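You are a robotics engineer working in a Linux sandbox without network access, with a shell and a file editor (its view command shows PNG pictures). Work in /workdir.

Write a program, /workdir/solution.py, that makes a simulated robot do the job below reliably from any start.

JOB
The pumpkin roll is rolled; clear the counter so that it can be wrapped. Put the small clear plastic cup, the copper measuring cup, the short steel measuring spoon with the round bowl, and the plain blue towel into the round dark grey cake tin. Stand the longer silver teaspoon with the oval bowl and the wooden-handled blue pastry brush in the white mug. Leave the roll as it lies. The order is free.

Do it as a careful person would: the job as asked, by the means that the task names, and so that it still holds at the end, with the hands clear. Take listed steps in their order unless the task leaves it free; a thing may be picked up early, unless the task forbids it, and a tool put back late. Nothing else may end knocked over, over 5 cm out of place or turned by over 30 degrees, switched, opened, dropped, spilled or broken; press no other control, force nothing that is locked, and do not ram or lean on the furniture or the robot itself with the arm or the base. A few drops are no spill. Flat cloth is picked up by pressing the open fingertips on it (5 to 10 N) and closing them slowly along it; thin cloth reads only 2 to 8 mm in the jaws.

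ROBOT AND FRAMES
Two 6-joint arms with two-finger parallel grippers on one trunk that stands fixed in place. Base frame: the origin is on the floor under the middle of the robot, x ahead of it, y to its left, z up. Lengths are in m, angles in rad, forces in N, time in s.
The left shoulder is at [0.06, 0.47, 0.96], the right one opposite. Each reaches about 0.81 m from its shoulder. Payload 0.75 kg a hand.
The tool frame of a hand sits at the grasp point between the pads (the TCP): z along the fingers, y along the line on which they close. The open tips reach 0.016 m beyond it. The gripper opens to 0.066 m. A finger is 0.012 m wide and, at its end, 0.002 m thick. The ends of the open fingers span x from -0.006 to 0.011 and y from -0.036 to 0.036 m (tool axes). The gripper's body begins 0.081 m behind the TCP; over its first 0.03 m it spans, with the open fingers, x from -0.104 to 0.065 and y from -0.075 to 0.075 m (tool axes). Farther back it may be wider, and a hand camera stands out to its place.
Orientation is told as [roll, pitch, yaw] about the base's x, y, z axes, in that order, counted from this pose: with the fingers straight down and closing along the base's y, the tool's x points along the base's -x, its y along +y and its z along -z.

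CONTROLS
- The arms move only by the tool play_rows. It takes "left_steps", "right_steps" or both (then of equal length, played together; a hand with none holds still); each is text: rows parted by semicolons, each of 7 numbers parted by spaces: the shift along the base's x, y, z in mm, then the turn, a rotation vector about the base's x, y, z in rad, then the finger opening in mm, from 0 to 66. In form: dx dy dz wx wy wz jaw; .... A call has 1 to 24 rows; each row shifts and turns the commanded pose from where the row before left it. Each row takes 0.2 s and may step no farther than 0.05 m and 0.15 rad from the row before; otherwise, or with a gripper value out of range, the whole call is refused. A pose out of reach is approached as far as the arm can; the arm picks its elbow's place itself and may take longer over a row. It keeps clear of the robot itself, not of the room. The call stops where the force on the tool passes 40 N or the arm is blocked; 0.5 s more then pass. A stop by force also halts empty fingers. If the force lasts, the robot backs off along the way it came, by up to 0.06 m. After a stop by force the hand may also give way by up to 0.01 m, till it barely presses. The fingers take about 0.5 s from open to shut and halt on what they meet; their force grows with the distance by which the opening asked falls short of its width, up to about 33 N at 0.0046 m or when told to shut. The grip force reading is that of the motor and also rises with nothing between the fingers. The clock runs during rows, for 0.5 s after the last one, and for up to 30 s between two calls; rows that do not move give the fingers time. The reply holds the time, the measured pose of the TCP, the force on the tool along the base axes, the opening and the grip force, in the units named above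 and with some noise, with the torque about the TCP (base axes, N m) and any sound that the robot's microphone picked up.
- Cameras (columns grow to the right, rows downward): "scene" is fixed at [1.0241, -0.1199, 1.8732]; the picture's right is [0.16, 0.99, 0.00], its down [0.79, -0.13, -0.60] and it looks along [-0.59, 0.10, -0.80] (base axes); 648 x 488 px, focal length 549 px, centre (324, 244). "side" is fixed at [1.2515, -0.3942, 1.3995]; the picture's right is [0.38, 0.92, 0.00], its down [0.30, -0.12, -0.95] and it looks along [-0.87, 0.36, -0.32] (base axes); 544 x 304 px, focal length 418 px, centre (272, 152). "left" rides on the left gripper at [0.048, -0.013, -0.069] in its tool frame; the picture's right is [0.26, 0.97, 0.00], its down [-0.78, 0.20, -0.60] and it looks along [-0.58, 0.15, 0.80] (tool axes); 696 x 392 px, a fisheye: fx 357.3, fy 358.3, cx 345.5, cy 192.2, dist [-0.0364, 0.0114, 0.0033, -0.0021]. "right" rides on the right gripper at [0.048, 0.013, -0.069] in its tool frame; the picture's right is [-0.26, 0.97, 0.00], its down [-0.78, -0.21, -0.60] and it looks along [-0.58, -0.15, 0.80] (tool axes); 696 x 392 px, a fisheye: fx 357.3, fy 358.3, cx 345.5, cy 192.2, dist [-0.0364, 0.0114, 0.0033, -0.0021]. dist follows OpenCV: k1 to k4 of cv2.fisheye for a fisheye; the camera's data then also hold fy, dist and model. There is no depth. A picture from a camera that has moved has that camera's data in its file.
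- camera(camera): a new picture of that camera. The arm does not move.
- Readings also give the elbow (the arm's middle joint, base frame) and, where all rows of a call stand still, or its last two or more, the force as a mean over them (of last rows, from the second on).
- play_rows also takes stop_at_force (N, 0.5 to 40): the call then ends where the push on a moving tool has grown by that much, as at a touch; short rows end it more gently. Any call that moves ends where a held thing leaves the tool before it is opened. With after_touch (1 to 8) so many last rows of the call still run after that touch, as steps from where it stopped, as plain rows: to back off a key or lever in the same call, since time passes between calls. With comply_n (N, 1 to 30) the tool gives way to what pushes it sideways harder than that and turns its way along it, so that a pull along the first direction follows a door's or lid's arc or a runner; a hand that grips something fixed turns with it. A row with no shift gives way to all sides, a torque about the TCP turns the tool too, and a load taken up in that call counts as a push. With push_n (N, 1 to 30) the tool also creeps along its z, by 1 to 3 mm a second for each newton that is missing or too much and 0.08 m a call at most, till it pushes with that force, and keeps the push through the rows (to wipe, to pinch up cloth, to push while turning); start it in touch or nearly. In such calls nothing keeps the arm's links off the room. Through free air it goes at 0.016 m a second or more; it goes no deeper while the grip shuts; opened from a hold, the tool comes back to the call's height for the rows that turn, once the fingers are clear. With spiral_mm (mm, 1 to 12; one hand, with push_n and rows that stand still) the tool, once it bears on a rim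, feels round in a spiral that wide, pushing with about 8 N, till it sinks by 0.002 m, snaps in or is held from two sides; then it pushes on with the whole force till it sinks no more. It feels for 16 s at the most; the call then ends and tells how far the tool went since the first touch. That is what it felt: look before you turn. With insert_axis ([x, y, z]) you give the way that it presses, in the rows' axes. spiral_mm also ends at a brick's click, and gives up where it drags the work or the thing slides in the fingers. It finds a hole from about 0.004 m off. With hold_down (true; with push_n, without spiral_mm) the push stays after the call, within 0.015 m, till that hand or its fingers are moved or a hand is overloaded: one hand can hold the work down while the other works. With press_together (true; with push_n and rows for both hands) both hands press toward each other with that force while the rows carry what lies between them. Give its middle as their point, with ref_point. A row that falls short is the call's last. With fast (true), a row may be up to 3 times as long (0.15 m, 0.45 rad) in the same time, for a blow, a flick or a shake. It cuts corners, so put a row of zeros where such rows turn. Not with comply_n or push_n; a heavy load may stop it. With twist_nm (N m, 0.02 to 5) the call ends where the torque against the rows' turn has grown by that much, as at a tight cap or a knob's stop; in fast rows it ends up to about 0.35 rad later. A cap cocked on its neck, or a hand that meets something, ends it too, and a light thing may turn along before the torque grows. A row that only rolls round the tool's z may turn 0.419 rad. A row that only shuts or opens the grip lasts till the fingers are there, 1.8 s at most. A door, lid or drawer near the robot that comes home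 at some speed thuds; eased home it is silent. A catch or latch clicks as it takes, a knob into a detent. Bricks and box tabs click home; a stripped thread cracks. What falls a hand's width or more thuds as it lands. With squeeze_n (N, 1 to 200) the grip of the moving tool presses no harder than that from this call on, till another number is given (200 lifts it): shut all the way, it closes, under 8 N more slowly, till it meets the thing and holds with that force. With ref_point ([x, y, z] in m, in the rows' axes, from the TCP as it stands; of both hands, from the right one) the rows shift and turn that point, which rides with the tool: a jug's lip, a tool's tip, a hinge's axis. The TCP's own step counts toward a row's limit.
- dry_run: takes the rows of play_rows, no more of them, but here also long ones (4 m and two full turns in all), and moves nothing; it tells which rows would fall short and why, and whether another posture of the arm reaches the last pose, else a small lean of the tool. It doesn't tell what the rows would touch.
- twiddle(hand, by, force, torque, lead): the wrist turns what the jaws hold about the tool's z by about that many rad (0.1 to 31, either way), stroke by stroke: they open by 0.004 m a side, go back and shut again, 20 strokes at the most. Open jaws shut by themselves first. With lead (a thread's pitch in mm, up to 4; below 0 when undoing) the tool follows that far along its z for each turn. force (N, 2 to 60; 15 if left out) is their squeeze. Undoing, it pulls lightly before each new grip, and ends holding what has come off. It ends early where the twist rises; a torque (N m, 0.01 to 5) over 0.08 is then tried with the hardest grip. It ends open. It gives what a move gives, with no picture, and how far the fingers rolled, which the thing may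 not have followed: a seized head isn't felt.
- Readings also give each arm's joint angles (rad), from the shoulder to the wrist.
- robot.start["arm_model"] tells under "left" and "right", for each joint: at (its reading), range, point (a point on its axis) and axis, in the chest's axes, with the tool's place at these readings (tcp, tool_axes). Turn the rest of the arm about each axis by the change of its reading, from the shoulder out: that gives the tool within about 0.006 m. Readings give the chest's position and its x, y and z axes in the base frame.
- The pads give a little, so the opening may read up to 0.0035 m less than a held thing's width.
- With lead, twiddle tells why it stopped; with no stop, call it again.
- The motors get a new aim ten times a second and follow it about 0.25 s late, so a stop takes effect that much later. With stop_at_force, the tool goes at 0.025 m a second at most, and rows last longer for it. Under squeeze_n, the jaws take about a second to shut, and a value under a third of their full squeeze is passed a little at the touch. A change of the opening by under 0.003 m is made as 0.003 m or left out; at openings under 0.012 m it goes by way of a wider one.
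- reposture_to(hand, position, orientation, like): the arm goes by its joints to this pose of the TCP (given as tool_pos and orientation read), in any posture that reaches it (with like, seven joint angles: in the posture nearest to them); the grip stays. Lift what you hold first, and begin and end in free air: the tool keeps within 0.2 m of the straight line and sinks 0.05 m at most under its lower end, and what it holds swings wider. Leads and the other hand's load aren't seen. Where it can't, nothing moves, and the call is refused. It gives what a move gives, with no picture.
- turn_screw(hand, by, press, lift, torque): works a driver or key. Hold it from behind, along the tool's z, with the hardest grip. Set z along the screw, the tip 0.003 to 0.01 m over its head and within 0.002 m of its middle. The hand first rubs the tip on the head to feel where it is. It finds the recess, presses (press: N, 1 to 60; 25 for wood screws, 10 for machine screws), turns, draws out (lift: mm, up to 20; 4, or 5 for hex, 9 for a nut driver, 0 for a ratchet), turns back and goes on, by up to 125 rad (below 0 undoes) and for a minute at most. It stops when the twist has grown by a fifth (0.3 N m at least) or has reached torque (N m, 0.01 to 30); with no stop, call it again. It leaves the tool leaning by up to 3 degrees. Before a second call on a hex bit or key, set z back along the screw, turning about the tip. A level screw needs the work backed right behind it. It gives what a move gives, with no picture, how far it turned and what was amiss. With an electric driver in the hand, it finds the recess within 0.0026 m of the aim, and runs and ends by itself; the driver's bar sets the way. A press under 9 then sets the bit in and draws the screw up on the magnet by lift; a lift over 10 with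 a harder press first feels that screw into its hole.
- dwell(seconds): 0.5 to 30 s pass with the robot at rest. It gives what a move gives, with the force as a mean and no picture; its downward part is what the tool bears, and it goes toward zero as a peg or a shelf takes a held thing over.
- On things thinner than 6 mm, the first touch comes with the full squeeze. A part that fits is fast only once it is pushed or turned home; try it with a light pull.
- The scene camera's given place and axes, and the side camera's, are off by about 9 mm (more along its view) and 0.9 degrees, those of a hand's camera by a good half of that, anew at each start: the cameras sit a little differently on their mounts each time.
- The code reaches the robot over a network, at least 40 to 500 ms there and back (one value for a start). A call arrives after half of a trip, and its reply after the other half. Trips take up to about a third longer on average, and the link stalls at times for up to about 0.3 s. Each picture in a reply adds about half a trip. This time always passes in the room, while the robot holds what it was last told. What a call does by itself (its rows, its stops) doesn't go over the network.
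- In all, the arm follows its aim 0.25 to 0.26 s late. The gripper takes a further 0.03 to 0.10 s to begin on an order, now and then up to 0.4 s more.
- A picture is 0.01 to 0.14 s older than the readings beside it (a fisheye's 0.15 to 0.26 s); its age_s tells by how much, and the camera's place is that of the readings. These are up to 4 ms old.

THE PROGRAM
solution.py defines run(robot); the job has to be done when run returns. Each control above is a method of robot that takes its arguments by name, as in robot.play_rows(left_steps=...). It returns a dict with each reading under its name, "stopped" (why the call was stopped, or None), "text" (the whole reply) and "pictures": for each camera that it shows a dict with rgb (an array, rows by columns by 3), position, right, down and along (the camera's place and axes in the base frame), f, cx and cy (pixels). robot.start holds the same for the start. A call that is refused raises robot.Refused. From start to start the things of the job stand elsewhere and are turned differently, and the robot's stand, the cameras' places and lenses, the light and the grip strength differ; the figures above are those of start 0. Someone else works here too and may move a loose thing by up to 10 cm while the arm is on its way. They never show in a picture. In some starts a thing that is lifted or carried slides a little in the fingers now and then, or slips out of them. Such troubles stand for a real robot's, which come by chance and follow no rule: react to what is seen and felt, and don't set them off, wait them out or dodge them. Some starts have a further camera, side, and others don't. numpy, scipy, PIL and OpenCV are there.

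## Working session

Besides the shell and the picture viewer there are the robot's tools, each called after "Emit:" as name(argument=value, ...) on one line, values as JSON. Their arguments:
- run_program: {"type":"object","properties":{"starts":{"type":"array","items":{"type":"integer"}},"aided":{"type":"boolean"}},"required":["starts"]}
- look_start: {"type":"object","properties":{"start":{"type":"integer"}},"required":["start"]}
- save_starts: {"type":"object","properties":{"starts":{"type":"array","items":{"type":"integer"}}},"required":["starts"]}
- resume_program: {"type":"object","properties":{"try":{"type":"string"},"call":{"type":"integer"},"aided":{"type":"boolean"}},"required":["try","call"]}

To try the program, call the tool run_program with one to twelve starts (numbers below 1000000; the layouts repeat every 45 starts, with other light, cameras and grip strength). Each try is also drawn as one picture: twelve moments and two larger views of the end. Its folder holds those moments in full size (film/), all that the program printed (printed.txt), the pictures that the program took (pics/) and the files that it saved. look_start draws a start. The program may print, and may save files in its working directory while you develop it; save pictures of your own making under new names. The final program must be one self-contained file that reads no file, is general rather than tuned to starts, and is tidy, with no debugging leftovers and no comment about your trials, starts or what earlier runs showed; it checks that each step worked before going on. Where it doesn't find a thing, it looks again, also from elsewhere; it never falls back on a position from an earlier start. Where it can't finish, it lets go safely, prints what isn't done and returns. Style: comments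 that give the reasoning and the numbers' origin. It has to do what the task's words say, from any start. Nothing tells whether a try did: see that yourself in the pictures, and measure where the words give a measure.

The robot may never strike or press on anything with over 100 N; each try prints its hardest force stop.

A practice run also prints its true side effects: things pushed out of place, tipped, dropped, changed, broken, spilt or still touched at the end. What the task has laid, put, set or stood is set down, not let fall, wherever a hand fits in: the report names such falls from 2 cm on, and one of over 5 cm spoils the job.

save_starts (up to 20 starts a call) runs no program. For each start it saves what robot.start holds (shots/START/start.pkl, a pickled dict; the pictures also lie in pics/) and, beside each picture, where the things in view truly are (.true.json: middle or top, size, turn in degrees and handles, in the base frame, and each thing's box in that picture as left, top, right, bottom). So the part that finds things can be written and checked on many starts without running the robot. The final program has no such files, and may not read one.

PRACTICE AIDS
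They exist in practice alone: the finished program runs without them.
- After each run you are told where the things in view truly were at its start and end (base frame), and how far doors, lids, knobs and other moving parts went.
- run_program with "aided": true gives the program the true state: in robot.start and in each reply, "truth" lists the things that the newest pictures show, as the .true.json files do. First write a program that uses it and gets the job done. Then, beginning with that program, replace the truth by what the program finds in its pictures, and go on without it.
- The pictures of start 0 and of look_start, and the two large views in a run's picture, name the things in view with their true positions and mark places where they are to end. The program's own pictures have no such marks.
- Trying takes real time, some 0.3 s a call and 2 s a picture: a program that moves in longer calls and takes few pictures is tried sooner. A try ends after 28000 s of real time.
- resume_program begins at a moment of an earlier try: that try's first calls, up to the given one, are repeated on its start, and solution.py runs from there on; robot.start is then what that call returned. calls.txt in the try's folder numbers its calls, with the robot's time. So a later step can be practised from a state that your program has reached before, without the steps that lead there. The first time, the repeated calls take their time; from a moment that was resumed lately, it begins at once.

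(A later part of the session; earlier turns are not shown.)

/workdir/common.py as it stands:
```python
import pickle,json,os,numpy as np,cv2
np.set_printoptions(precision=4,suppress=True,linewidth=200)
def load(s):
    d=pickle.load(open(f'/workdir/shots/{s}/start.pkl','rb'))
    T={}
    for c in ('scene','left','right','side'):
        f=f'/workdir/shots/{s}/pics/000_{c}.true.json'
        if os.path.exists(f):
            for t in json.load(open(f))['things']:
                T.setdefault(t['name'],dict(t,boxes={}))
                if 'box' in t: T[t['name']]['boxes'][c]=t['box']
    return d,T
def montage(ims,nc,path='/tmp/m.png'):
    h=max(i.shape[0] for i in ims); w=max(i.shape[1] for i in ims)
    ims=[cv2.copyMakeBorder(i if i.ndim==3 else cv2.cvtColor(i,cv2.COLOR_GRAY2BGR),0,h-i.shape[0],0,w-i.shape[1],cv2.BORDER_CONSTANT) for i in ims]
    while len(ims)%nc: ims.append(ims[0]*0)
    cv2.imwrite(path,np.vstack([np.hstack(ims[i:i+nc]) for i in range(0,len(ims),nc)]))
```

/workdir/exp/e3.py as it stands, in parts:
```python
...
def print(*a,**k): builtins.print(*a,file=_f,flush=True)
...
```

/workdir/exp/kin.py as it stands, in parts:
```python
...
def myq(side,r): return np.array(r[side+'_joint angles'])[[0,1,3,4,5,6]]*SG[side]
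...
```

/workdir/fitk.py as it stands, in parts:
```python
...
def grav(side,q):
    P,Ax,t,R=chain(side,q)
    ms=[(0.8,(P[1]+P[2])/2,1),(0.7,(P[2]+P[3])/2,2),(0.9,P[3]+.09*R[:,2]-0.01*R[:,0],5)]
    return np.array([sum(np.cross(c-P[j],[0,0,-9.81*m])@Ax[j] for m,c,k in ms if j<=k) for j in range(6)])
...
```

```bash
cd /workdir && cat reg.py && cat fitk.py && cat exp/e3.py && cat exp/e2.py
```

```text
from geo import *
import time
from scipy.optimize import least_squares
RES=0.001; X0,Y0,NX,NY=0.2,-0.48,704,1280
def grid_uv(c,z=TOP):
    k=8
    x=X0+(np.arange(NX//k)*k+(k-1)/2)*RES; y=Y0+(np.arange(NY//k)*k+(k-1)/2)*RES
    P=np.stack([*np.meshgrid(x,y,indexing='ij'),np.full((len(x),len(y)),z)],-1)
    uv=c.proj(P).astype(np.float32)
    d=np.linalg.norm(P-c.p,axis=-1); foot=(d*d/(c.p[2]-z)/c.f[0]).astype(np.float32)
    foot[((P-c.p)@c.R[:,2])<0.2*d]=1
    return cv2.resize(uv,(NY,NX),interpolation=cv2.INTER_LINEAR),cv2.resize(foot,(NY,NX))
def texture(c):
    if not hasattr(c,'g'):
        rgb=c.rgb.astype(np.float32); b=cv2.GaussianBlur(rgb,(0,0),2)
        lum=b.mean(-1); ref=np.percentile(lum,90)
        ok=(lum>0.5*ref)&(b[...,0]>=b[...,2]*0.99)&(b[...,2]>0.45*b[...,0])
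        ok[:2]=ok[-2:]=False; ok[:,:2]=ok[:,-2:]=False
        c.ok=cv2.erode(ok.astype(np.uint8),np.ones((5,5),np.uint8))
        c.g=cv2.GaussianBlur(np.log(rgb.mean(-1)+10),(0,0),max(0.3,0.4*RES*c.f[0]/(c.p[2]-TOP)/1.3))
    uv,foot=grid_uv(c)
    m=(cv2.remap(c.ok,uv,None,cv2.INTER_NEAREST)*(foot<0.0045)).astype(np.float32)
    g=cv2.remap(c.g,uv,None,cv2.INTER_LINEAR)*m
    bl=lambda a,s: cv2.GaussianBlur(a,(0,0),s)
    t=(bl(g,1.1)/(bl(m,1.1)+1e-4)-bl(g,3)/(bl(m,3)+1e-4))*m
    t=np.clip(t/(bl(np.abs(t),6)/(bl(m,6)+1e-4)+1e-3),-2.5,2.5)
    c.t,c.m,c.tpose=t,m,(c.p.copy(),c.R.copy())
def match(a,b,reach,half=16,step=20,most=120):
    """patches of a in b -> pixel pairs"""
    both=cv2.blur(a.m,(2*half+1,)*2)*cv2.blur(b.m,(2*half+1,)*2)
    e=half+reach+1
    ii,jj=np.nonzero(both[e:-e:step,e:-e:step]>0.7)
    sel=np.random.default_rng(0).permutation(len(ii))[:most]
    A,B=[],[]
    for i,j in zip(ii[sel]*step+e,jj[sel]*step+e):
        s=cv2.matchTemplate(b.t[i-half-reach:i+half+reach+1,j-half-reach:j+half+reach+1],a.t[i-half:i+half+1,j-half:j+half+1],cv2.TM_CCORR_NORMED)
        _,top,_,(v,u)=cv2.minMaxLoc(s)
        if top<0.4 or min(u,v)==0 or max(u,v)==2*reach: continue
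        du=(s[u-1,v]-s[u+1,v])/(2*(s[u-1,v]+s[u+1,v]-2*top)-1e-9); dv=(s[u,v-1]-s[u,v+1])/(2*(s[u,v-1]+s[u,v+1]-2*top)-1e-9)
        s[max(u-3,0):u+4,max(v-3,0):v+4]=0
        if s.max()>0.85*top: continue
        A.append((i,j)); B.append((i+u+du-reach,j+v+dv-reach))
    if len(A)<6: return None
    A,B=np.array(A,np.float32),np.array(B,np.float32)
    M,inl=cv2.estimateAffine2D(A,B,ransacReprojThreshold=2.5+reach/20)
    if M is None or inl.sum()<6: return None
    inl=inl.ravel()>0
    w=lambda Q: np.c_[Q[inl]*RES+[X0,Y0],np.full(inl.sum(),TOP)]
    return a.proj(w(A),a.tpose),b.proj(w(B),b.tpose),len(ii[sel])
def pose_of(c,x): return c.p0+x[:3],Rot.from_rotvec(x[3:]).as_matrix()@c.R0
def skew(r): return np.cross(np.eye(3)[None],r[:,None,:]).transpose(0,2,1)
def link_terms(a,b,va,vb):
    """angular transfer error of a's rays in b; jacobian wrt (pa,wa,pb,wb)"""
    d=va@a.R.T; r=d*((TOP-a.p[2])/d[:,2])[:,None]
    Pj=np.eye(3)[None]-(d/d[:,2:])[:,:,None]*np.array([0,0,1.])
    e=a.p+r-b.p; L=np.linalg.norm(e,axis=1)[:,None]; u=e/L
    N=(np.eye(3)[None]-u[:,:,None]*u[:,None,:])/L[:,:,None]
    o=vb@b.R.T
    return u-o,np.concatenate([N@Pj,N@Pj@skew(r),-N,-skew(o)],-1),L[:,0]
def adjust(cams,links,sig=(0.006,0.04),its=8):
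    for c in cams:
        if not hasattr(c,'x'): c.x=np.zeros(6)
    idx={id(c):i for i,c in enumerate(cams)}; n=len(cams)
    links=[(a,b,a.local(ua),b.local(ub)) for a,b,ua,ub in links]
    for it in range(its):
        Hh=np.zeros((6*n,6*n)); g=np.zeros(6*n); allr=[]
        for a,b,va,vb in links:
            if a.k is None: a,b,va,vb=b,a,vb,va
            r,J,L=link_terms(a,b,va,vb)
            e=np.linalg.norm(r,axis=1)*L; allr.append(e)
            w=(L/0.0005)**2/(1+(e/(0.0007 if it>2 else 0.02))**2)
            k=np.r_[6*idx[id(a)]+np.arange(6),6*idx[id(b)]+np.arange(6)]
            Jw=(J*w[:,None,None]).reshape(-1,12)
            Hh[np.ix_(k,k)]+=Jw.T@J.reshape(-1,12); g[k]+=Jw.T@r.ravel()
        for i,c in enumerate(cams):
            s=np.repeat(sig if c.k is not None else (0.008,0.012),3); k=6*i+np.arange(6)
            Hh[k,k]+=1/s**2; g[k]+=c.x/s**2
        dx=-np.linalg.solve(Hh,g).reshape(n,6)
        for c,d in zip(cams,dx):
            c.x=c.x+d; c.p,c.R=pose_of(c,c.x)
    return np.median(np.concatenate(allr))
def register(cams,verbose=True):
    for reach in (40,40,5):
        for c in cams: texture(c)
        links=[]; N=np.zeros((len(cams),)*2,int)
        small=[c.m[::8,::8] for c in cams]
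        for i,a in enumerate(cams):
            ov=np.array([(small[i]*s).sum() if j!=i else 0 for j,s in enumerate(small)])
            for j in set([0]+list(np.argsort(-ov)[:3 if reach==40 else 5])):
                if j==i: continue
                b=cams[j]
                m=match(a,b,reach,most=40)
                if m is not None and len(m[0])>=8: links.append((a,b,m[0],m[1])); N[i,j]=len(m[0])
        e=adjust(cams,links)
        if verbose: print(N.sum(0)+N.sum(1), e)
    for c,n in zip(cams,N.sum(0)+N.sum(1)): c.n=n
    return links
from common import *
exec(open('exp/lib0.py').read()); exec(open('exp/kin.py').read())
from scipy.optimize import least_squares
def chain(side,q):
    A=rz(q[0]); F=A@ry(q[1]+q[2]); G=F@rz(q[3]); R=G@ry(q[4])@rz(q[5])
    s=SH[side]; e=s+UPPER*(A@ry(q[1]+BEND))[:,2]; w=e+FORE*F[:,2]
    return np.array([s,s,e,w,w,w]),np.array([[0,0,1],A[:,1],A[:,1],F[:,2],G[:,1],R[:,2]]),w+HANDL*R[:,2],R
def grav(side,q):
    P,Ax,t,R=chain(side,q)
    ms=[(0.8,(P[1]+P[2])/2,1),(0.7,(P[2]+P[3])/2,2),(0.9,P[3]+.09*R[:,2]-0.01*R[:,0],5)]
    return np.array([sum(np.cross(c-P[j],[0,0,-9.81*m])@Ax[j] for m,c,k in ms if j<=k) for j in range(6)])
def design(side,l,pic_p,pic_R,terms):
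    q=myq(side,l['last']); P,Ax,t,R=chain(side,q)
    J=np.array([np.r_[np.cross(Ax[j],pic_p-P[j]),Ax[j]] for j in range(6)]).T
    cols={}
    cols['off']=J
    cols['eye']=np.block([[R,np.zeros((3,3))],[np.zeros((3,3)),R]])
    g=grav(side,q)
    cols['sag']=(J*g)[:,1:5]
    cols['lash']=J*np.sign(l['dq'])
    cols['lashg']=(J*np.tanh(g/0.1))[:,3:6]
    cols['err']=J*(q-l['q'])
    cols['gain']=J*q
    K=np.cross(np.eye(3),pic_p-SH[side]).T
    cols['base']=np.block([[np.eye(3),K],[np.zeros((3,3)),np.eye(3)]])
    cols['len']=np.r_[np.array([(P[2]-P[1])/UPPER,(P[3]-P[2])/FORE]).T,np.zeros((3,2))]
    return [cols[k] for k in terms]
SIG=dict(off=.05,eye=np.r_[[.004]*3,[.008]*3],sag=.02,lash=.01,lashg=.01,err=1,gain=.02,base=np.r_[[.005]*3,[.01]*3],len=.004)
def fit(run,terms,show=True):
    D=pickle.load(open(f'runs/{run}/log.pkl','rb')); Ls=[l for l in D['log'] if l['cam'] in('left','right')]
    G=pickle.load(open(f'runs/{run}/reg.pkl','rb'))['poses'][1:]
    A=[];y=[]
    for l,(p,R,p0,R0,n) in zip(Ls,G):
        if n<60: continue
        cs=design(l['cam'],l,p0,R0,terms); M=np.hstack(cs); Z=M*0
        d=p-[.5,0,.91]
        g=np.array([[1,0,0,0,0,0],[0,1,0,0,0,0],[-d[1],d[0],0,0,0,1],[*d,0,0,0]]).T
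        A.append(np.hstack([g,M,Z] if l['cam']=='left' else [g,Z,M])); y.append(np.r_[p-p0,Rot.from_matrix(R@R0.T).as_rotvec()])
    sig=np.concatenate([np.broadcast_to(SIG[k],c.shape[1]) for k,c in zip(terms,cs)]); sig=np.r_[[.02]*4,sig,sig]
    w=np.tile(np.r_[[1/.001]*3,[1/.003]*3],len(A)); A=np.vstack(A); y=np.concatenate(y)
    x=np.linalg.lstsq(np.vstack([A*w[:,None],np.diag(1/sig)]),np.r_[y*w,sig*0],rcond=None)[0]
    r=(y-A@x).reshape(-1,6)
    print(run,terms,'rms mm',(r[:,:3].std(0)*1000).round(2),'deg',np.degrees(r[:,3:].std(0)).round(2),'gauge',x[:4])
    if show:
        i=4
        for side in 'LR':
            for k,c in zip(terms,cs):
                print('   ',side,k,(x[i:i+c.shape[1]]*1000).round(1)); i+=c.shape[1]
if __name__=='__main__':
    runs=['004_start%d'%s for s in (0,3,6,10,13,21)]
    for terms in (['off','eye'],['off','eye','sag'],['off','eye','sag','lash'],['off','eye','sag','lashg'],['off','eye','sag','err'],['off','eye','sag','gain'],['off','eye','sag','base'],['off','eye','sag','len']):
        for r in runs: fit(r,terms,False)
import builtins
_f=open('out.txt','w')
def print(*a,**k): builtins.print(*a,file=_f,flush=True)
def run(robot):
    D=np.radians; hs={}
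    for side in ('left','right'):
        h=H(robot,side); h.q=myq(side,robot.start); hs[side]=h
        h.home=ik(side,np.array([.30,.42 if side=='left' else -.40,1.17]),ori(0,0))
        jgo(h,h.home)
    L,R=hs['left'],hs['right']
    # close-ups of the left gripper from the right camera
    jgo(R,ik('right',np.array([.36,-.12,1.13]),ori(D(85),D(55))))
    for roll in (0,.8,1.57,2.3,-.8,-1.57):
        jgo(L,ik('left',np.array([.38,.12,1.10]),ori(-.8,0.2,roll))); R.pic(tag='grip'); LOG[-1]['other']=myq('left',L.last)
    jgo(L,L.home); jgo(R,R.home)
    # touch
    T={t['name']:t for t in robot.start['truth']}
    off=np.array(T['cake tin']['centre'])-[.505,.3,.947]
    jgo(L,ik('left',np.array([.40,.17,1.05])+off,ori(-.6,0)))
    jgo(L,ik('left',np.array([.40,.17,.96])+off,ori(-.6,0)))
    r=robot.play_rows(left_steps='0 0 -10 0 0 0 66;'*6,stop_at_force=8); print(r['text'])
    for rows in ['0 0 0 0 0 0 66']+['0 0 -4 0 0 0 66']*3+['0 0 4 0 0 0 66']*8:
        r=robot.play_rows(left_steps=rows); print(rows,r['left_tool_pos'],r['left_force'],r['stopped'])
    r=robot.play_rows(left_steps='0 0 30 0 0 0 66;'*2);  print(r['left_tool_pos'],r['left_force'],r['stopped'])
    r=robot.play_rows(left_steps='0 0 -5 0 0 0 66;'*6);  print(r['left_tool_pos'],r['left_force'],r['stopped'])
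    save(robot)
def run(robot):
    T={t['name']:t for t in robot.start['truth']}
    off=np.array(T['cake tin']['centre'])-[.505,.3,.947]
    rng=np.random.default_rng(int(robot.start['pictures']['scene']['f']*10))
    D=np.radians
    for side in ('left','right'):
        h=H(robot,side); h.q=myq(side,robot.start); h.p,h.R=fk(side,h.q)
        print(h.p-h.meas()[0])
    hs={}
    for side in ('left','right'):
        h=H(robot,side); h.q=myq(side,robot.start); hs[side]=h
        h.home=ik(side,np.array([.30,.42 if side=='left' else -.40,1.17]),ori(0,0))
        jgo(h,h.home)
    for side in ('left','right'):
        h=hs[side]; n=0
        while n<18:
            p=np.array([rng.uniform(.33,.68),rng.uniform(-.02,.58) if side=='left' else rng.uniform(-.25,.1),rng.uniform(1.04,1.18)])+off*[1,1,0]
            az=np.arctan2(*(p-SH[side])[1::-1])
            R=ori(az+rng.uniform(-.9,.9),D(rng.uniform(-15,75)),rng.uniform(-2.9,2.9) if n%3 else rng.uniform(-.4,.4))
            q=ik(side,p,R)
            if q is None or q[2]<.45 or q[4]<.35 or abs(q[3])>1.3: continue
            cam=p+R@[.048,0,-.069]; al=R@[-.58,0,.8]
            if al[2]>-.45: continue
            g=cam+al*(.91-cam[2])/al[2]-off
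            if not (.38<g[0]<.75 and -.25<g[1]<.6) or np.hypot(g[0]-.505,g[1]-.3)<.1: continue
            box=np.array([[x,y,z] for x in (-.104,.07) for y in (-.075,.075) for z in (-.07,-.13)]+[[0,0,.02]])
            if min((fk(side,h.q+(q-h.q)*t)[0]+box@fk(side,h.q+(q-h.q)*t)[1].T)[:,2].min() for t in np.linspace(0,1,10))<1.04: continue
            jgo(h,q,tag=str(n)); h.pic(tag=str(n)); LOG[-1].update(q=q,dq=h.dq); n+=1
            if n%6==0: h.pic('scene'); 
            if n%6==0 and 'side' in robot.start['pictures']: h.pic('side')
        jgo(h,h.home)
    h.pic('scene')
    save(robot)
```

View /workdir/start0/pics/000_scene.png

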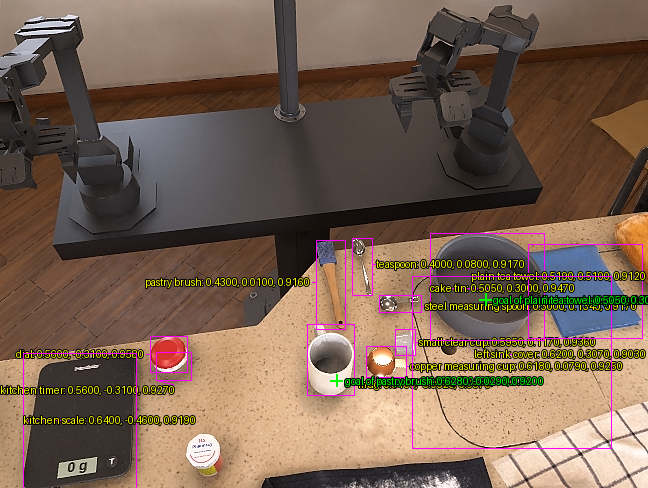

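```bash
cd /workdir && cat tab.py && python tab.py && python -c "
from common import *
d,T=load(0)
for k,v in T.items(): print(k,{a:b for a,b in v.items() if a not in('name','boxes','box')})
print(json.load(open('shots/0/pics/000_scene.true.json')).keys())
"
```

```text
import json,pickle,glob,os,sys
import numpy as np
for s in sorted(int(x) for x in os.listdir('shots')):
    T={}
    for c in ('scene','left','right','side'):
        f=f'shots/{s}/pics/000_{c}.true.json'
        if os.path.exists(f):
            for t in json.load(open(f))['things']: T.setdefault(t['name'],t)
    d=pickle.load(open(f'shots/{s}/start.pkl','rb'))
    o=f'{s:2d} '
    for n in ['small clear cup','copper measuring cup','steel measuring spoon','teaspoon','pastry brush','mug','cake tin','plain tea towel']:
        t=T.get(n)
        if t is None: o+=' NONE '; continue
        o+='|%.3f %.3f %.3f y%4d t%3d'%(*t['centre'],t.get('yaw',0),t.get('tilt',0))
    print(o)
 0 |0.595 0.117 0.936 y 132 t 79|0.618 0.079 0.925 y  78 t180|0.500 0.134 0.917 y  90 t  0|0.400 0.080 0.917 y-180 t  0|0.430 0.010 0.916 y 180 t  0|0.610 -0.032 0.957 y-171 t  0|0.505 0.300 0.947 y  90 t  0|0.519 0.510 0.912 y   0 t  0
 1 |0.595 0.117 0.936 y 132 t 79|0.618 0.079 0.925 y  78 t180|0.500 0.134 0.917 y  90 t  0|0.400 0.080 0.917 y-180 t  0|0.430 0.010 0.916 y 180 t  0|0.612 -0.159 0.957 y  15 t  0|0.505 0.300 0.947 y  90 t  0|0.519 0.510 0.912 y   0 t  0
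 2 |0.645 0.117 0.936 y 132 t 79|0.668 0.079 0.925 y  78 t180|0.550 0.134 0.917 y  90 t  0|0.450 0.080 0.917 y-180 t  0|0.480 0.010 0.916 y 180 t  0|0.636 -0.091 0.957 y -65 t  0|0.555 0.300 0.947 y  90 t  0|0.569 0.510 0.912 y   0 t  0
 3 |0.545 0.117 0.936 y 132 t 79|0.568 0.079 0.925 y  78 t180|0.450 0.134 0.917 y  90 t  0|0.359 0.113 0.917 y-112 t  0|0.380 0.010 0.916 y 180 t  0|0.572 -0.135 0.957 y-143 t  0|0.455 0.300 0.947 y  90 t  0|0.469 0.510 0.912 y   0 t  0
 4 |0.545 0.167 0.936 y 132 t 79|0.568 0.129 0.925 y  78 t180|0.450 0.184 0.917 y  90 t  0|0.350 0.130 0.917 y-180 t  0|0.435 0.028 0.916 y -15 t  0|0.578 -0.095 0.957 y -95 t  0|0.455 0.350 0.947 y  90 t  0|0.469 0.560 0.912 y   0 t  0
 5 |0.545 0.067 0.936 y 132 t 79|0.568 0.029 0.925 y  78 t180|0.450 0.084 0.917 y  90 t  0|0.353 0.056 0.917 y  41 t  0|0.380 -0.040 0.916 y 180 t  0|0.555 -0.172 0.957 y  -9 t  0|0.455 0.250 0.947 y  90 t  0|0.469 0.460 0.912 y   0 t  0
 6 |0.595 0.018 0.936 y 132 t 79|0.618 -0.021 0.925 y  78 t180|0.500 0.034 0.917 y  90 t  0|0.440 -0.041 0.917 y-177 t  0|0.430 -0.090 0.916 y-180 t  0|0.654 -0.218 0.957 y -66 t  0|0.505 0.200 0.947 y  90 t  0|0.519 0.410 0.912 y   0 t  0
 7 |0.545 0.067 0.936 y 132 t 79|0.568 0.029 0.925 y  78 t180|0.450 0.084 0.917 y  90 t  0|0.350 0.030 0.917 y-180 t  0|0.380 -0.040 0.916 y 180 t  0|0.509 -0.213 0.957 y  10 t  0|0.455 0.250 0.947 y  90 t  0|0.469 0.460 0.912 y   0 t  0
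 8 |0.545 0.117 0.936 y 132 t 79|0.568 0.079 0.925 y  78 t180|0.450 0.134 0.917 y  90 t  0|0.345 0.086 0.917 y -34 t  0|0.470 -0.024 0.916 y 176 t  0|0.560 -0.154 0.957 y-139 t  0|0.455 0.300 0.947 y  90 t  0|0.469 0.510 0.912 y   0 t  0
 9 |0.545 0.067 0.936 y 132 t 79|0.568 0.029 0.925 y  78 t180|0.450 0.084 0.917 y  90 t  0|0.344 0.056 0.917 y -37 t  0|0.380 -0.040 0.916 y 180 t  0|0.601 -0.149 0.957 y   9 t  0|0.455 0.250 0.947 y  90 t  0|0.469 0.460 0.912 y   0 t  0
10 |0.645 0.117 0.936 y 132 t 79|0.668 0.079 0.925 y  78 t180|0.550 0.134 0.917 y  90 t  0|0.456 0.112 0.917 y -81 t  0|0.480 0.010 0.916 y 180 t  0|0.646 -0.129 0.957 y-153 t  0|0.555 0.300 0.947 y  90 t  0|0.569 0.510 0.912 y   0 t  0
11 |0.595 0.167 0.936 y 132 t 79|0.618 0.129 0.925 y  78 t180|0.500 0.184 0.917 y  90 t  0|0.395 0.168 0.917 y-144 t  0|0.461 0.055 0.916 y  16 t  0|0.600 -0.135 0.957 y-131 t  0|0.505 0.350 0.947 y  90 t  0|0.519 0.560 0.912 y   0 t  0
12 |0.595 0.117 0.936 y 132 t 79|0.618 0.079 0.925 y  78 t180|0.500 0.134 0.917 y  90 t  0|0.400 0.080 0.917 y-180 t  0|0.461 0.020 0.916 y 173 t  0|0.644 -0.109 0.957 y -98 t  0|0.505 0.300 0.947 y  90 t  0|0.519 0.510 0.912 y   0 t  0
13 |0.595 0.068 0.936 y 132 t 79|0.618 0.029 0.925 y  78 t180|0.500 0.084 0.917 y  90 t  0|0.400 0.030 0.917 y-180 t  0|0.430 -0.040 0.916 y-180 t  0|0.665 -0.164 0.957 y -17 t  0|0.505 0.250 0.947 y  90 t  0|0.519 0.460 0.912 y   0 t  0
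14 |0.595 0.167 0.936 y 132 t 79|0.618 0.129 0.925 y  78 t180|0.500 0.184 0.917 y  90 t  0|0.408 0.161 0.917 y-111 t  0|0.430 0.060 0.916 y 180 t  0|0.536 -0.038 0.957 y 164 t  0|0.505 0.350 0.947 y  90 t  0|0.519 0.560 0.912 y   0 t  0
15 |0.545 -0.033 0.936 y 132 t 79|0.568 -0.071 0.925 y  78 t180|0.450 -0.016 0.917 y  90 t  0|0.350 -0.070 0.917 y-180 t  0|0.380 -0.140 0.916 y 180 t  0|0.566 -0.212 0.957 y-152 t  0|0.455 0.150 0.947 y  90 t  0|0.469 0.360 0.912 y   0 t  0
16 |0.595 0.067 0.936 y 132 t 79|0.618 0.029 0.925 y  78 t180|0.500 0.084 0.917 y  90 t  0|0.400 0.030 0.917 y-180 t  0|0.430 -0.040 0.916 y 180 t  0|0.548 -0.151 0.957 y -94 t  0|0.505 0.250 0.947 y  90 t  0|0.519 0.460 0.912 y   0 t  0
17 |0.545 0.067 0.936 y 132 t 79|0.568 0.029 0.925 y  78 t180|0.450 0.084 0.917 y  90 t  0|0.352 0.056 0.917 y -54 t  0|0.397 -0.053 0.916 y 175 t  0|0.567 -0.179 0.957 y-141 t  0|0.455 0.250 0.947 y  90 t  0|0.469 0.460 0.912 y   0 t  0
18 |0.545 0.067 0.936 y 132 t 79|0.568 0.029 0.925 y  78 t180|0.450 0.084 0.917 y  90 t  0|0.350 0.030 0.917 y-180 t  0|0.380 -0.040 0.916 y 180 t  0|0.551 -0.243 0.957 y  71 t  0|0.455 0.250 0.947 y  90 t  0|0.469 0.460 0.912 y   0 t  0
19 |0.545 -0.033 0.936 y 132 t 79|0.568 -0.071 0.925 y  78 t180|0.450 -0.016 0.917 y  90 t  0|0.340 -0.039 0.917 y-134 t  0|0.513 -0.149 0.916 y 179 t  0|0.538 -0.265 0.957 y -65 t  0|0.455 0.150 0.947 y  90 t  0|0.469 0.360 0.912 y   0 t  0
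20 |0.545 0.068 0.936 y 132 t 79|0.568 0.029 0.925 y  78 t180|0.450 0.084 0.917 y  90 t  0|0.350 0.030 0.917 y-180 t  0|0.380 -0.040 0.916 y-180 t  0|0.506 -0.221 0.957 y-173 t  0|0.455 0.250 0.947 y  90 t  0|0.469 0.460 0.912 y   0 t  0
21 |0.695 0.017 0.936 y 132 t 79|0.718 -0.021 0.925 y  78 t180|0.600 0.034 0.917 y  90 t  0|0.458 0.035 0.917 y  90 t  0|0.530 -0.090 0.916 y 180 t  0|0.721 -0.184 0.957 y 121 t  0|0.605 0.200 0.947 y  90 t  0|0.619 0.410 0.912 y   0 t  0
22 |0.645 0.067 0.936 y 132 t 79|0.668 0.029 0.925 y  78 t180|0.550 0.084 0.917 y  90 t  0|0.447 0.079 0.917 y 177 t  0|0.480 -0.040 0.916 y 180 t  0|0.662 -0.199 0.957 y   7 t  0|0.555 0.250 0.947 y  90 t  0|0.569 0.460 0.912 y   0 t  0
23 |0.545 0.167 0.936 y 132 t 79|0.568 0.129 0.925 y  78 t180|0.450 0.184 0.917 y  90 t  0|0.346 0.169 0.917 y 129 t  0|0.380 0.060 0.916 y 180 t  0|0.567 -0.022 0.957 y  89 t  0|0.455 0.350 0.947 y  90 t  0|0.469 0.560 0.912 y   0 t  0
24 |0.595 0.167 0.936 y 132 t 79|0.618 0.129 0.925 y  78 t180|0.500 0.184 0.917 y  90 t  0|0.420 0.161 0.917 y -61 t  0|0.430 0.060 0.916 y 180 t  0|0.551 -0.093 0.957 y 157 t  0|0.505 0.350 0.947 y  90 t  0|0.519 0.560 0.912 y   0 t  0
25 |0.545 0.117 0.936 y 132 t 79|0.568 0.079 0.925 y  78 t180|0.450 0.134 0.917 y  90 t  0|0.348 0.097 0.917 y 145 t  0|0.380 0.010 0.916 y 180 t  0|0.559 -0.077 0.957 y 162 t  0|0.455 0.300 0.947 y  90 t  0|0.469 0.510 0.912 y   0 t  0
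26 |0.595 0.067 0.936 y 132 t 79|0.618 0.029 0.925 y  78 t180|0.500 0.084 0.917 y  90 t  0|0.400 0.030 0.917 y-180 t  0|0.441 -0.032 0.916 y 179 t  0|0.546 -0.160 0.957 y -75 t  0|0.505 0.250 0.947 y  90 t  0|0.519 0.460 0.912 y   0 t  0
27 |0.545 0.167 0.936 y 132 t 79|0.568 0.129 0.925 y  78 t180|0.450 0.184 0.917 y  90 t  0|0.344 0.161 0.917 y-114 t  0|0.380 0.060 0.916 y 180 t  0|0.593 -0.005 0.957 y -38 t  0|0.455 0.350 0.947 y  90 t  0|0.469 0.560 0.912 y   0 t  0
28 |0.595 0.117 0.936 y 132 t 79|0.618 0.079 0.925 y  78 t180|0.500 0.134 0.917 y  90 t  0|0.400 0.080 0.917 y-180 t  0|0.443 0.021 0.916 y 173 t  0|0.613 -0.178 0.957 y  92 t  0|0.505 0.300 0.947 y  90 t  0|0.519 0.510 0.912 y   0 t  0
29 |0.595 0.017 0.936 y 132 t 79|0.618 -0.021 0.925 y  78 t180|0.500 0.034 0.917 y  90 t  0|0.400 -0.020 0.917 y-180 t  0|0.430 -0.090 0.916 y 180 t  0|0.625 -0.228 0.957 y-169 t  0|0.505 0.200 0.947 y  90 t  0|0.519 0.410 0.912 y   0 t  0
30 |0.645 0.167 0.936 y 132 t 79|0.668 0.129 0.925 y  78 t180|0.550 0.184 0.917 y  90 t  0|0.448 0.144 0.917 y-175 t  0|0.534 0.047 0.916 y-176 t  0|0.657 -0.061 0.957 y 112 t  0|0.555 0.350 0.947 y  90 t  0|0.569 0.560 0.912 y   0 t  0
31 |0.545 0.067 0.936 y 132 t 79|0.568 0.029 0.925 y  78 t180|0.450 0.084 0.917 y  90 t  0|0.350 0.030 0.917 y-180 t  0|0.380 -0.040 0.916 y 180 t  0|0.535 -0.141 0.957 y   9 t  0|0.455 0.250 0.947 y  90 t  0|0.469 0.460 0.912 y   0 t  0
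32 |0.595 0.167 0.936 y 132 t 79|0.618 0.129 0.925 y  78 t180|0.500 0.184 0.917 y  90 t  0|0.400 0.130 0.917 y-180 t  0|0.430 0.060 0.916 y 180 t  0|0.554 -0.038 0.957 y -87 t  0|0.505 0.350 0.947 y  90 t  0|0.519 0.560 0.912 y   0 t  0
33 |0.545 0.067 0.936 y 132 t 79|0.568 0.029 0.925 y  78 t180|0.450 0.084 0.917 y  90 t  0|0.350 0.030 0.917 y-180 t  0|0.380 -0.040 0.916 y 180 t  0|0.566 -0.218 0.957 y  91 t  0|0.455 0.250 0.947 y  90 t  0|0.469 0.460 0.912 y   0 t  0
34 |0.645 0.117 0.936 y 132 t 79|0.668 0.079 0.925 y  78 t180|0.550 0.134 0.917 y  90 t  0|0.450 0.080 0.917 y-180 t  0|0.477 0.031 0.916 y-179 t  0|0.657 -0.111 0.957 y 177 t  0|0.555 0.300 0.947 y  90 t  0|0.569 0.510 0.912 y   0 t  0
35 |0.595 0.067 0.936 y 132 t 79|0.618 0.029 0.925 y  78 t180|0.500 0.084 0.917 y  90 t  0|0.397 0.071 0.917 y   6 t  0|0.430 -0.040 0.916 y 180 t  0|0.604 -0.148 0.957 y -74 t  0|0.505 0.250 0.947 y  90 t  0|0.519 0.460 0.912 y   0 t  0
36 |0.645 0.117 0.936 y 132 t 79|0.668 0.079 0.925 y  78 t180|0.550 0.134 0.917 y  90 t  0|0.442 0.120 0.917 y 142 t  0|0.480 0.010 0.916 y 180 t  0|0.666 -0.085 0.957 y -97 t  0|0.555 0.300 0.947 y  90 t  0|0.569 0.510 0.912 y   0 t  0
37 |0.595 0.067 0.936 y 132 t 79|0.618 0.029 0.925 y  78 t180|0.500 0.084 0.917 y  90 t  0|0.397 0.071 0.917 y-142 t  0|0.430 -0.040 0.916 y 180 t  0|0.619 -0.214 0.957 y-167 t  0|0.505 0.250 0.947 y  90 t  0|0.519 0.460 0.912 y   0 t  0
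38 |0.545 0.068 0.936 y 132 t 79|0.568 0.029 0.925 y  78 t180|0.450 0.084 0.917 y  90 t  0|0.350 0.030 0.917 y-180 t  0|0.380 -0.040 0.916 y-180 t  0|0.535 -0.211 0.957 y 118 t  0|0.455 0.250 0.947 y  90 t  0|0.469 0.460 0.912 y   0 t  0
39 |0.545 0.067 0.936 y 132 t 79|0.568 0.029 0.925 y  78 t180|0.450 0.084 0.917 y  90 t  0|0.348 0.080 0.917 y -31 t  0|0.380 -0.040 0.916 y 180 t  0|0.551 -0.200 0.957 y -27 t  0|0.455 0.250 0.947 y  90 t  0|0.469 0.460 0.912 y   0 t  0
small clear cup {'centre': [0.595, 0.117, 0.936], 'size': [0.061, 0.046, 0.033], 'yaw': 132.0, 'tilt': 79, 'foot_top_z': [0.9, 0.973]}
cake tin {'centre': [0.505, 0.3, 0.947], 'size': [0.21, 0.207, 0.075], 'yaw': 90.0, 'tilt': 0, 'foot_top_z': [0.909, 0.985]}
copper measuring cup {'centre': [0.618, 0.079, 0.925], 'size': [0.074, 0.056, 0.03], 'yaw': 78.0, 'tilt': 180, 'foot_top_z': [0.91, 0.94]}
steel measuring spoon {'centre': [0.5, 0.134, 0.917], 'size': [0.084, 0.036, 0.014], 'yaw': 90.0, 'tilt': 0, 'foot_top_z': [0.91, 0.924]}
plain tea towel {'centre': [0.519, 0.51, 0.912], 'corners': [[0.42, 0.591, 0.911], [0.421, 0.432, 0.911], [0.621, 0.429, 0.91], [0.618, 0.588, 0.911]], 'top_z': 0.923, 'own_corners': [[0.621, 0.429, 0.91], [0.622, 0.435, 0.912], [0.614, 0.433, 0.914], [0.612, 0.431, 0.916]], 'lies_open': 0.26}
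teaspoon {'centre': [0.4, 0.08, 0.917], 'size': [0.14, 0.029, 0.014], 'yaw': -180.0, 'tilt': 0, 'foot_top_z': [0.91, 0.924], 'handles': [[0.419, 0.08, 0.917]]}
mug {'centre': [0.61, -0.032, 0.957], 'size': [0.116, 0.078, 0.095], 'yaw': -171.0, 'tilt': 0, 'foot_top_z': [0.91, 1.005], 'handles': [[0.557, -0.04, 0.965]]}
pastry brush {'centre': [0.43, 0.01, 0.916], 'size': [0.206, 0.036, 0.011], 'yaw': 180.0, 'tilt': 0, 'foot_top_z': [0.91, 0.921], 'handles': [[0.469, 0.01, 0.915]]}
dial {'centre': [0.56, -0.31, 0.958], 'moves': 'turns', 'axis': [0.0, 0.0, -1.0], 'pivot': [0.56, -0.31, 0.949], 'now': 0.0, 'shut_open': [0.0, 355.0]}
kitchen timer {'centre': [0.56, -0.31, 0.927], 'size': [0.062, 0.062, 0.034], 'yaw': 100.0, 'tilt': 0, 'foot_top_z': [0.91, 0.944]}
stand mixer speed dial {'centre': [0.625, -0.667, 1.198], 'handles': [[0.625, -0.669, 1.198]], 'moves': 'turns', 'axis': [0.0, -1.0, 0.0], 'pivot': [0.625, -0.678, 1.198], 'now': 0.0, 'shut_open': [0.0, 120.0]}
kitchen scale {'centre': [0.64, -0.46, 0.919], 'size': [0.17, 0.22, 0.018], 'yaw': 90.0, 'tilt': 0, 'foot_top_z': [0.91, 0.928]}
left sink cover {'centre': [0.62, 0.307, 0.903], 'size': [0.295, 0.359, 0.012], 'yaw': 90.0, 'tilt': 0, 'foot_top_z': [0.897, 0.909]}
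dict_keys(['time_s', 'things'])
```

```bash
cd /workdir && python -c "
from common import *
D=pickle.load(open('runs/004_start0/log.pkl','rb'))
ims=[l['reply']['pictures'][l['cam']]['rgb'][...,::-1] for l in D['log'] if l['cam'] in ('left','right')]
montage([cv2.resize(i,None,fx=.45,fy=.45,interpolation=cv2.INTER_AREA) for i in ims],6)
"
```

```text
(no output)
```

View /tmp/m.png

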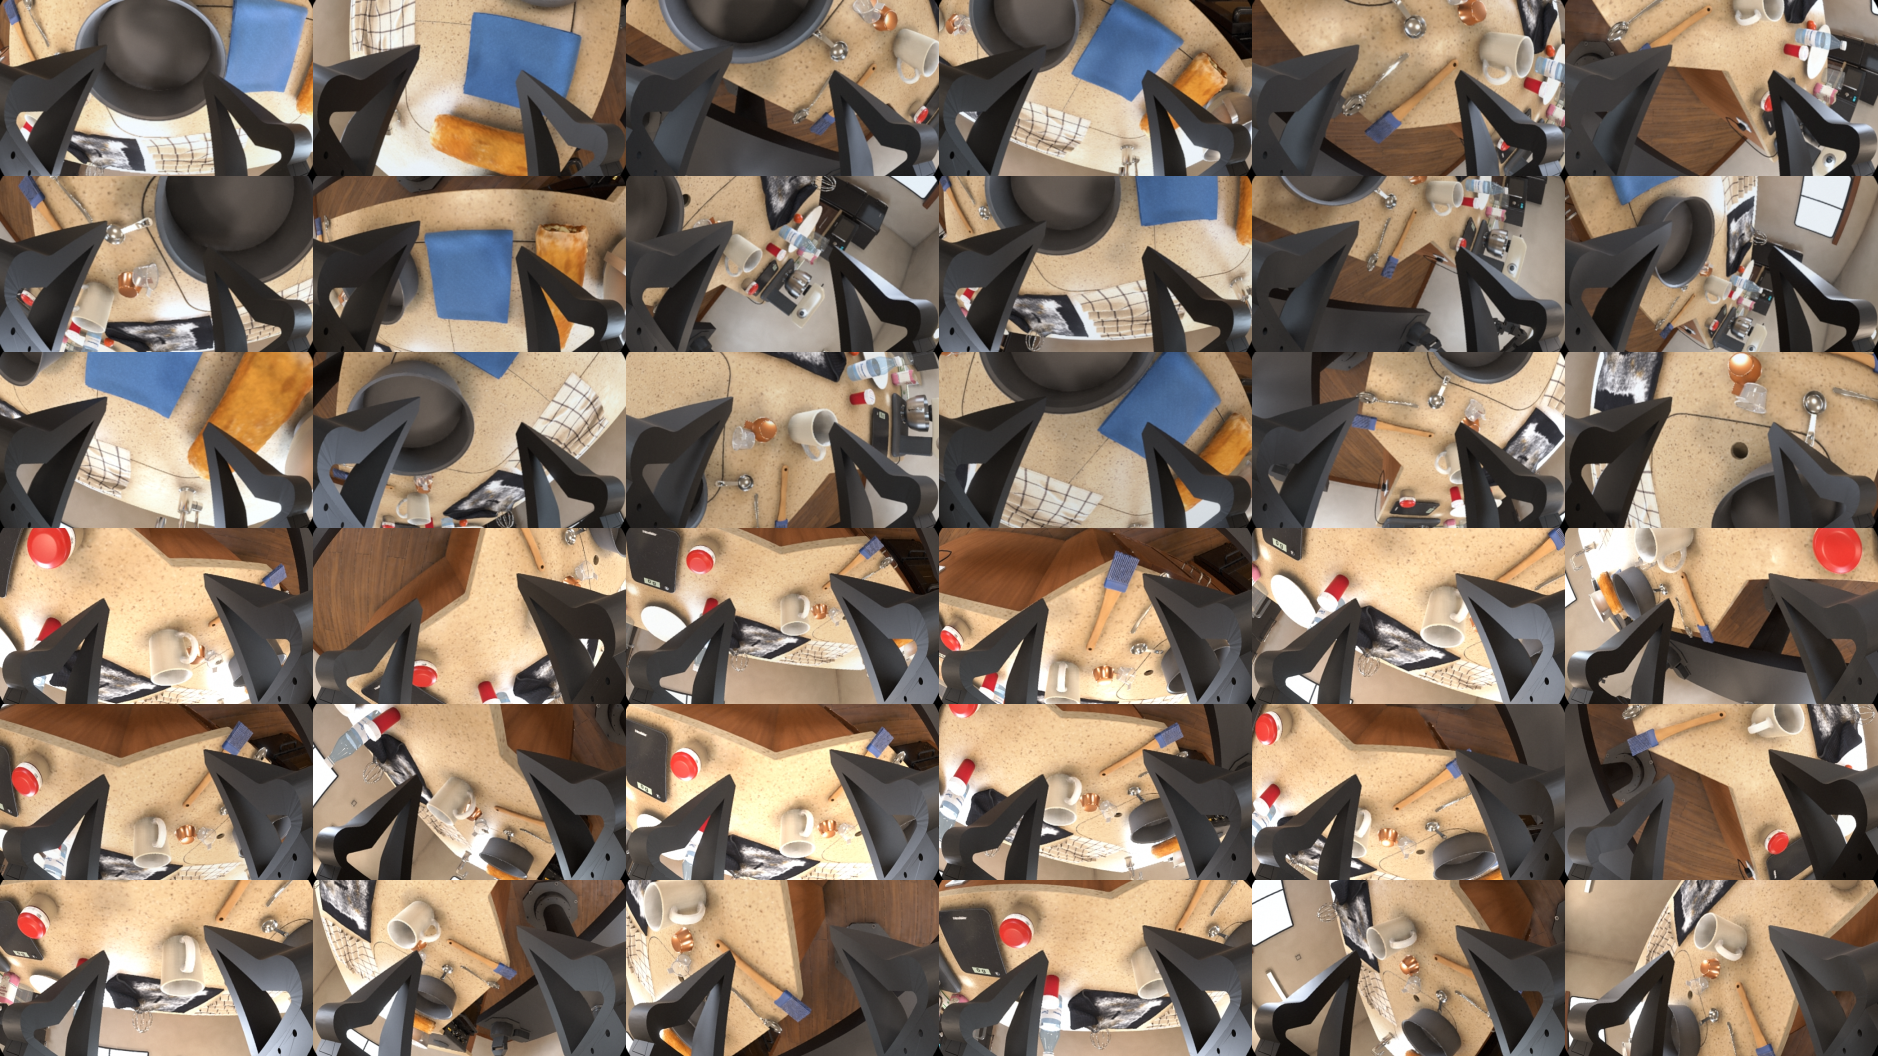

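```bash
cd /workdir && cat > /tmp/f.py <<'E'
import sys; sys.path.insert(0,'/workdir')
from fitk import *
for s in (0,3,6,10,13,21):
    D=pickle.load(open(f'runs/004_start{s}/log.pkl','rb'))
    for side in ('left','right'):
        Ls=[l for l in D['log'] if l['cam']==side]
        e=np.array([l['q']-myq(side,l['last']) for l in Ls]); d=np.array([l['dq'] for l in Ls]); g=np.array([grav(side,l['q']) for l in Ls])
        o=f'{s:2d} {side:5s}'
        for j in range(6):
            m=np.abs(d[:,j])>.06
            A=np.c_[np.sign(d[:,j]),g[:,j]][m] if 0<j<5 else np.sign(d[:,j:j+1])[m]
            x=np.linalg.lstsq(A,e[m,j],rcond=None)[0]
            o+=' | '+' '.join('%5.1f'%(v*1000) for v in x)+' r%4.1f'%((e[m,j]-A@x).std()*1000)
        print(o)
print(g.round(2)[:6])
print(D['start']['arm_model']['right'])
print(D['start']['pictures']['left'].keys(), {k:v for k,v in D['start']['pictures']['left'].items() if k!='rgb'})
E
python /tmp/f.py
```

```text
 0 left  |   0.5 r 8.9 |  16.9  -3.1 r11.8 |   1.2   4.9 r23.3 |   9.0  10.5 r16.7 |   1.1 -84.0 r20.1 |   3.5 r11.0
 0 right |   1.1 r 2.6 |  20.2  -2.6 r12.7 |  13.0  -0.7 r18.4 |   2.5 -30.8 r 9.6 |   5.5 -18.9 r16.1 |   1.9 r10.0
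 3 left  |   1.0 r 9.3 |  15.1  -2.7 r 9.6 |   3.5   2.7 r16.7 |  15.7  17.9 r14.7 |  -3.0 -76.1 r13.1 |  -4.6 r12.0
 3 right |   4.6 r 3.3 |  15.3  -2.8 r12.2 |   7.3   0.5 r23.2 |   7.3 -21.8 r 8.7 |  12.5 -16.5 r13.9 |  -0.7 r 9.2
 6 left  |   2.7 r 6.1 |  18.5  -2.8 r 4.8 |   9.7   0.4 r 7.7 |   8.5 -13.7 r15.9 |   3.5 -37.8 r 7.3 |  -2.3 r12.8
 6 right |   5.0 r 5.1 |  16.0  -2.6 r12.0 |   8.1   2.8 r21.1 |  11.1 -29.9 r15.7 |   5.2 -43.0 r21.1 |  -4.2 r17.0
10 left  |  -1.8 r 5.8 |  16.3  -2.3 r 8.0 |   6.9   1.5 r17.8 |   3.2 -28.1 r18.8 |   0.6 -54.8 r18.1 |   0.5 r16.6
10 right |   1.7 r 2.6 |  18.8  -3.3 r 8.5 |   8.8   0.7 r15.5 |   2.4 -45.5 r10.9 |   7.4 -13.0 r 8.8 |  -4.8 r10.6
13 left  |   3.1 r 9.7 |  10.8  -3.0 r19.2 |  -7.5   4.8 r37.7 |   0.9  11.2 r15.5 |   4.6 -86.0 r27.2 |  -2.2 r15.2
13 right |   0.7 r 6.8 |  13.6  -0.5 r 9.2 |   5.4  -1.4 r15.5 |   6.7   3.3 r18.5 |  -5.5 -42.4 r13.5 |   2.7 r17.7
21 left  |   2.5 r 3.3 |  17.7  -2.7 r10.6 |   5.0  -1.0 r19.9 |   4.9 -31.1 r 7.6 |   0.1 -16.2 r13.6 |  -2.9 r 8.2
21 right |   2.1 r 5.4 |  17.0  -1.9 r 8.8 |  10.3   2.2 r16.8 |   8.4 -152.3 r23.5 |   7.5 -62.5 r18.5 | -12.4 r28.9
[[ 0.    7.92  3.69 -0.12  0.16  0.  ]
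 [ 0.    4.89  4.27 -0.4   0.15 -0.07]
 [ 0.    6.29  3.86 -0.06  0.31 -0.02]
 [ 0.    5.09  3.93 -0.06  0.25 -0.01]
 [ 0.    7.51  3.6   0.08  0.15  0.01]
 [ 0.    7.62  3.28 -0.    0.04  0.  ]]
{'at': [1.04196, 0.36338, 0.0, 0.5969, 0.00087, 2.19056, 1.04161], 'range': [[-3.05433, 3.05433], [-1.81514, 1.22173], [0.0, 0.0], [0.03491, 3.10669], [-3.05433, 3.05433], [-1.8326, 2.19911], [-3.05433, 3.05433]], 'point': [[0.06, -0.47, -0.048], [0.06, -0.47, 0.0], [0.06, -0.47, 0.0], [0.1419, -0.3299, 0.2593], [0.2245, -0.1884, 0.3739], [0.2659, -0.1176, 0.4312], [0.2653, -0.1185, 0.3265]], 'axis': [[0.0, 0.0, 1.0], [-0.8634, 0.5045, 0.0], [0.0, 0.0, 0.0], [-0.8634, 0.5045, 0.0], [0.4134, 0.7075, 0.5733], [-0.8637, 0.5041, 0.0007], [-0.0053, -0.0077, -1.0]], 'slides': [False, False, False, False, False, False, False], 'tcp': [0.2649, -0.1192, 0.2315], 'tool_axes': [[-1.0, -0.0001, 0.0045], [-0.0001, 1.0, -0.0077], [-0.0045, -0.0077, -1.0]]}
dict_keys(['position', 'right', 'down', 'along', 'f', 'cx', 'cy', 'fy', 'dist', 'model', 'age_s', 'rgb']) {'position': array([0.2529, 0.4575, 1.2591]), 'right': array([-0.2546,  0.967 ,  0.0003]), 'down': array([0.7788, 0.2048, 0.5929]), 'along': array([ 0.5734,  0.1512, -0.8052]), 'f': 357.3, 'cx': 345.5, 'cy': 192.2, 'fy': 358.3, 'dist': array([-0.0364,  0.0114,  0.0033, -0.0021]), 'model': 'fisheye', 'age_s': 0.182}
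```

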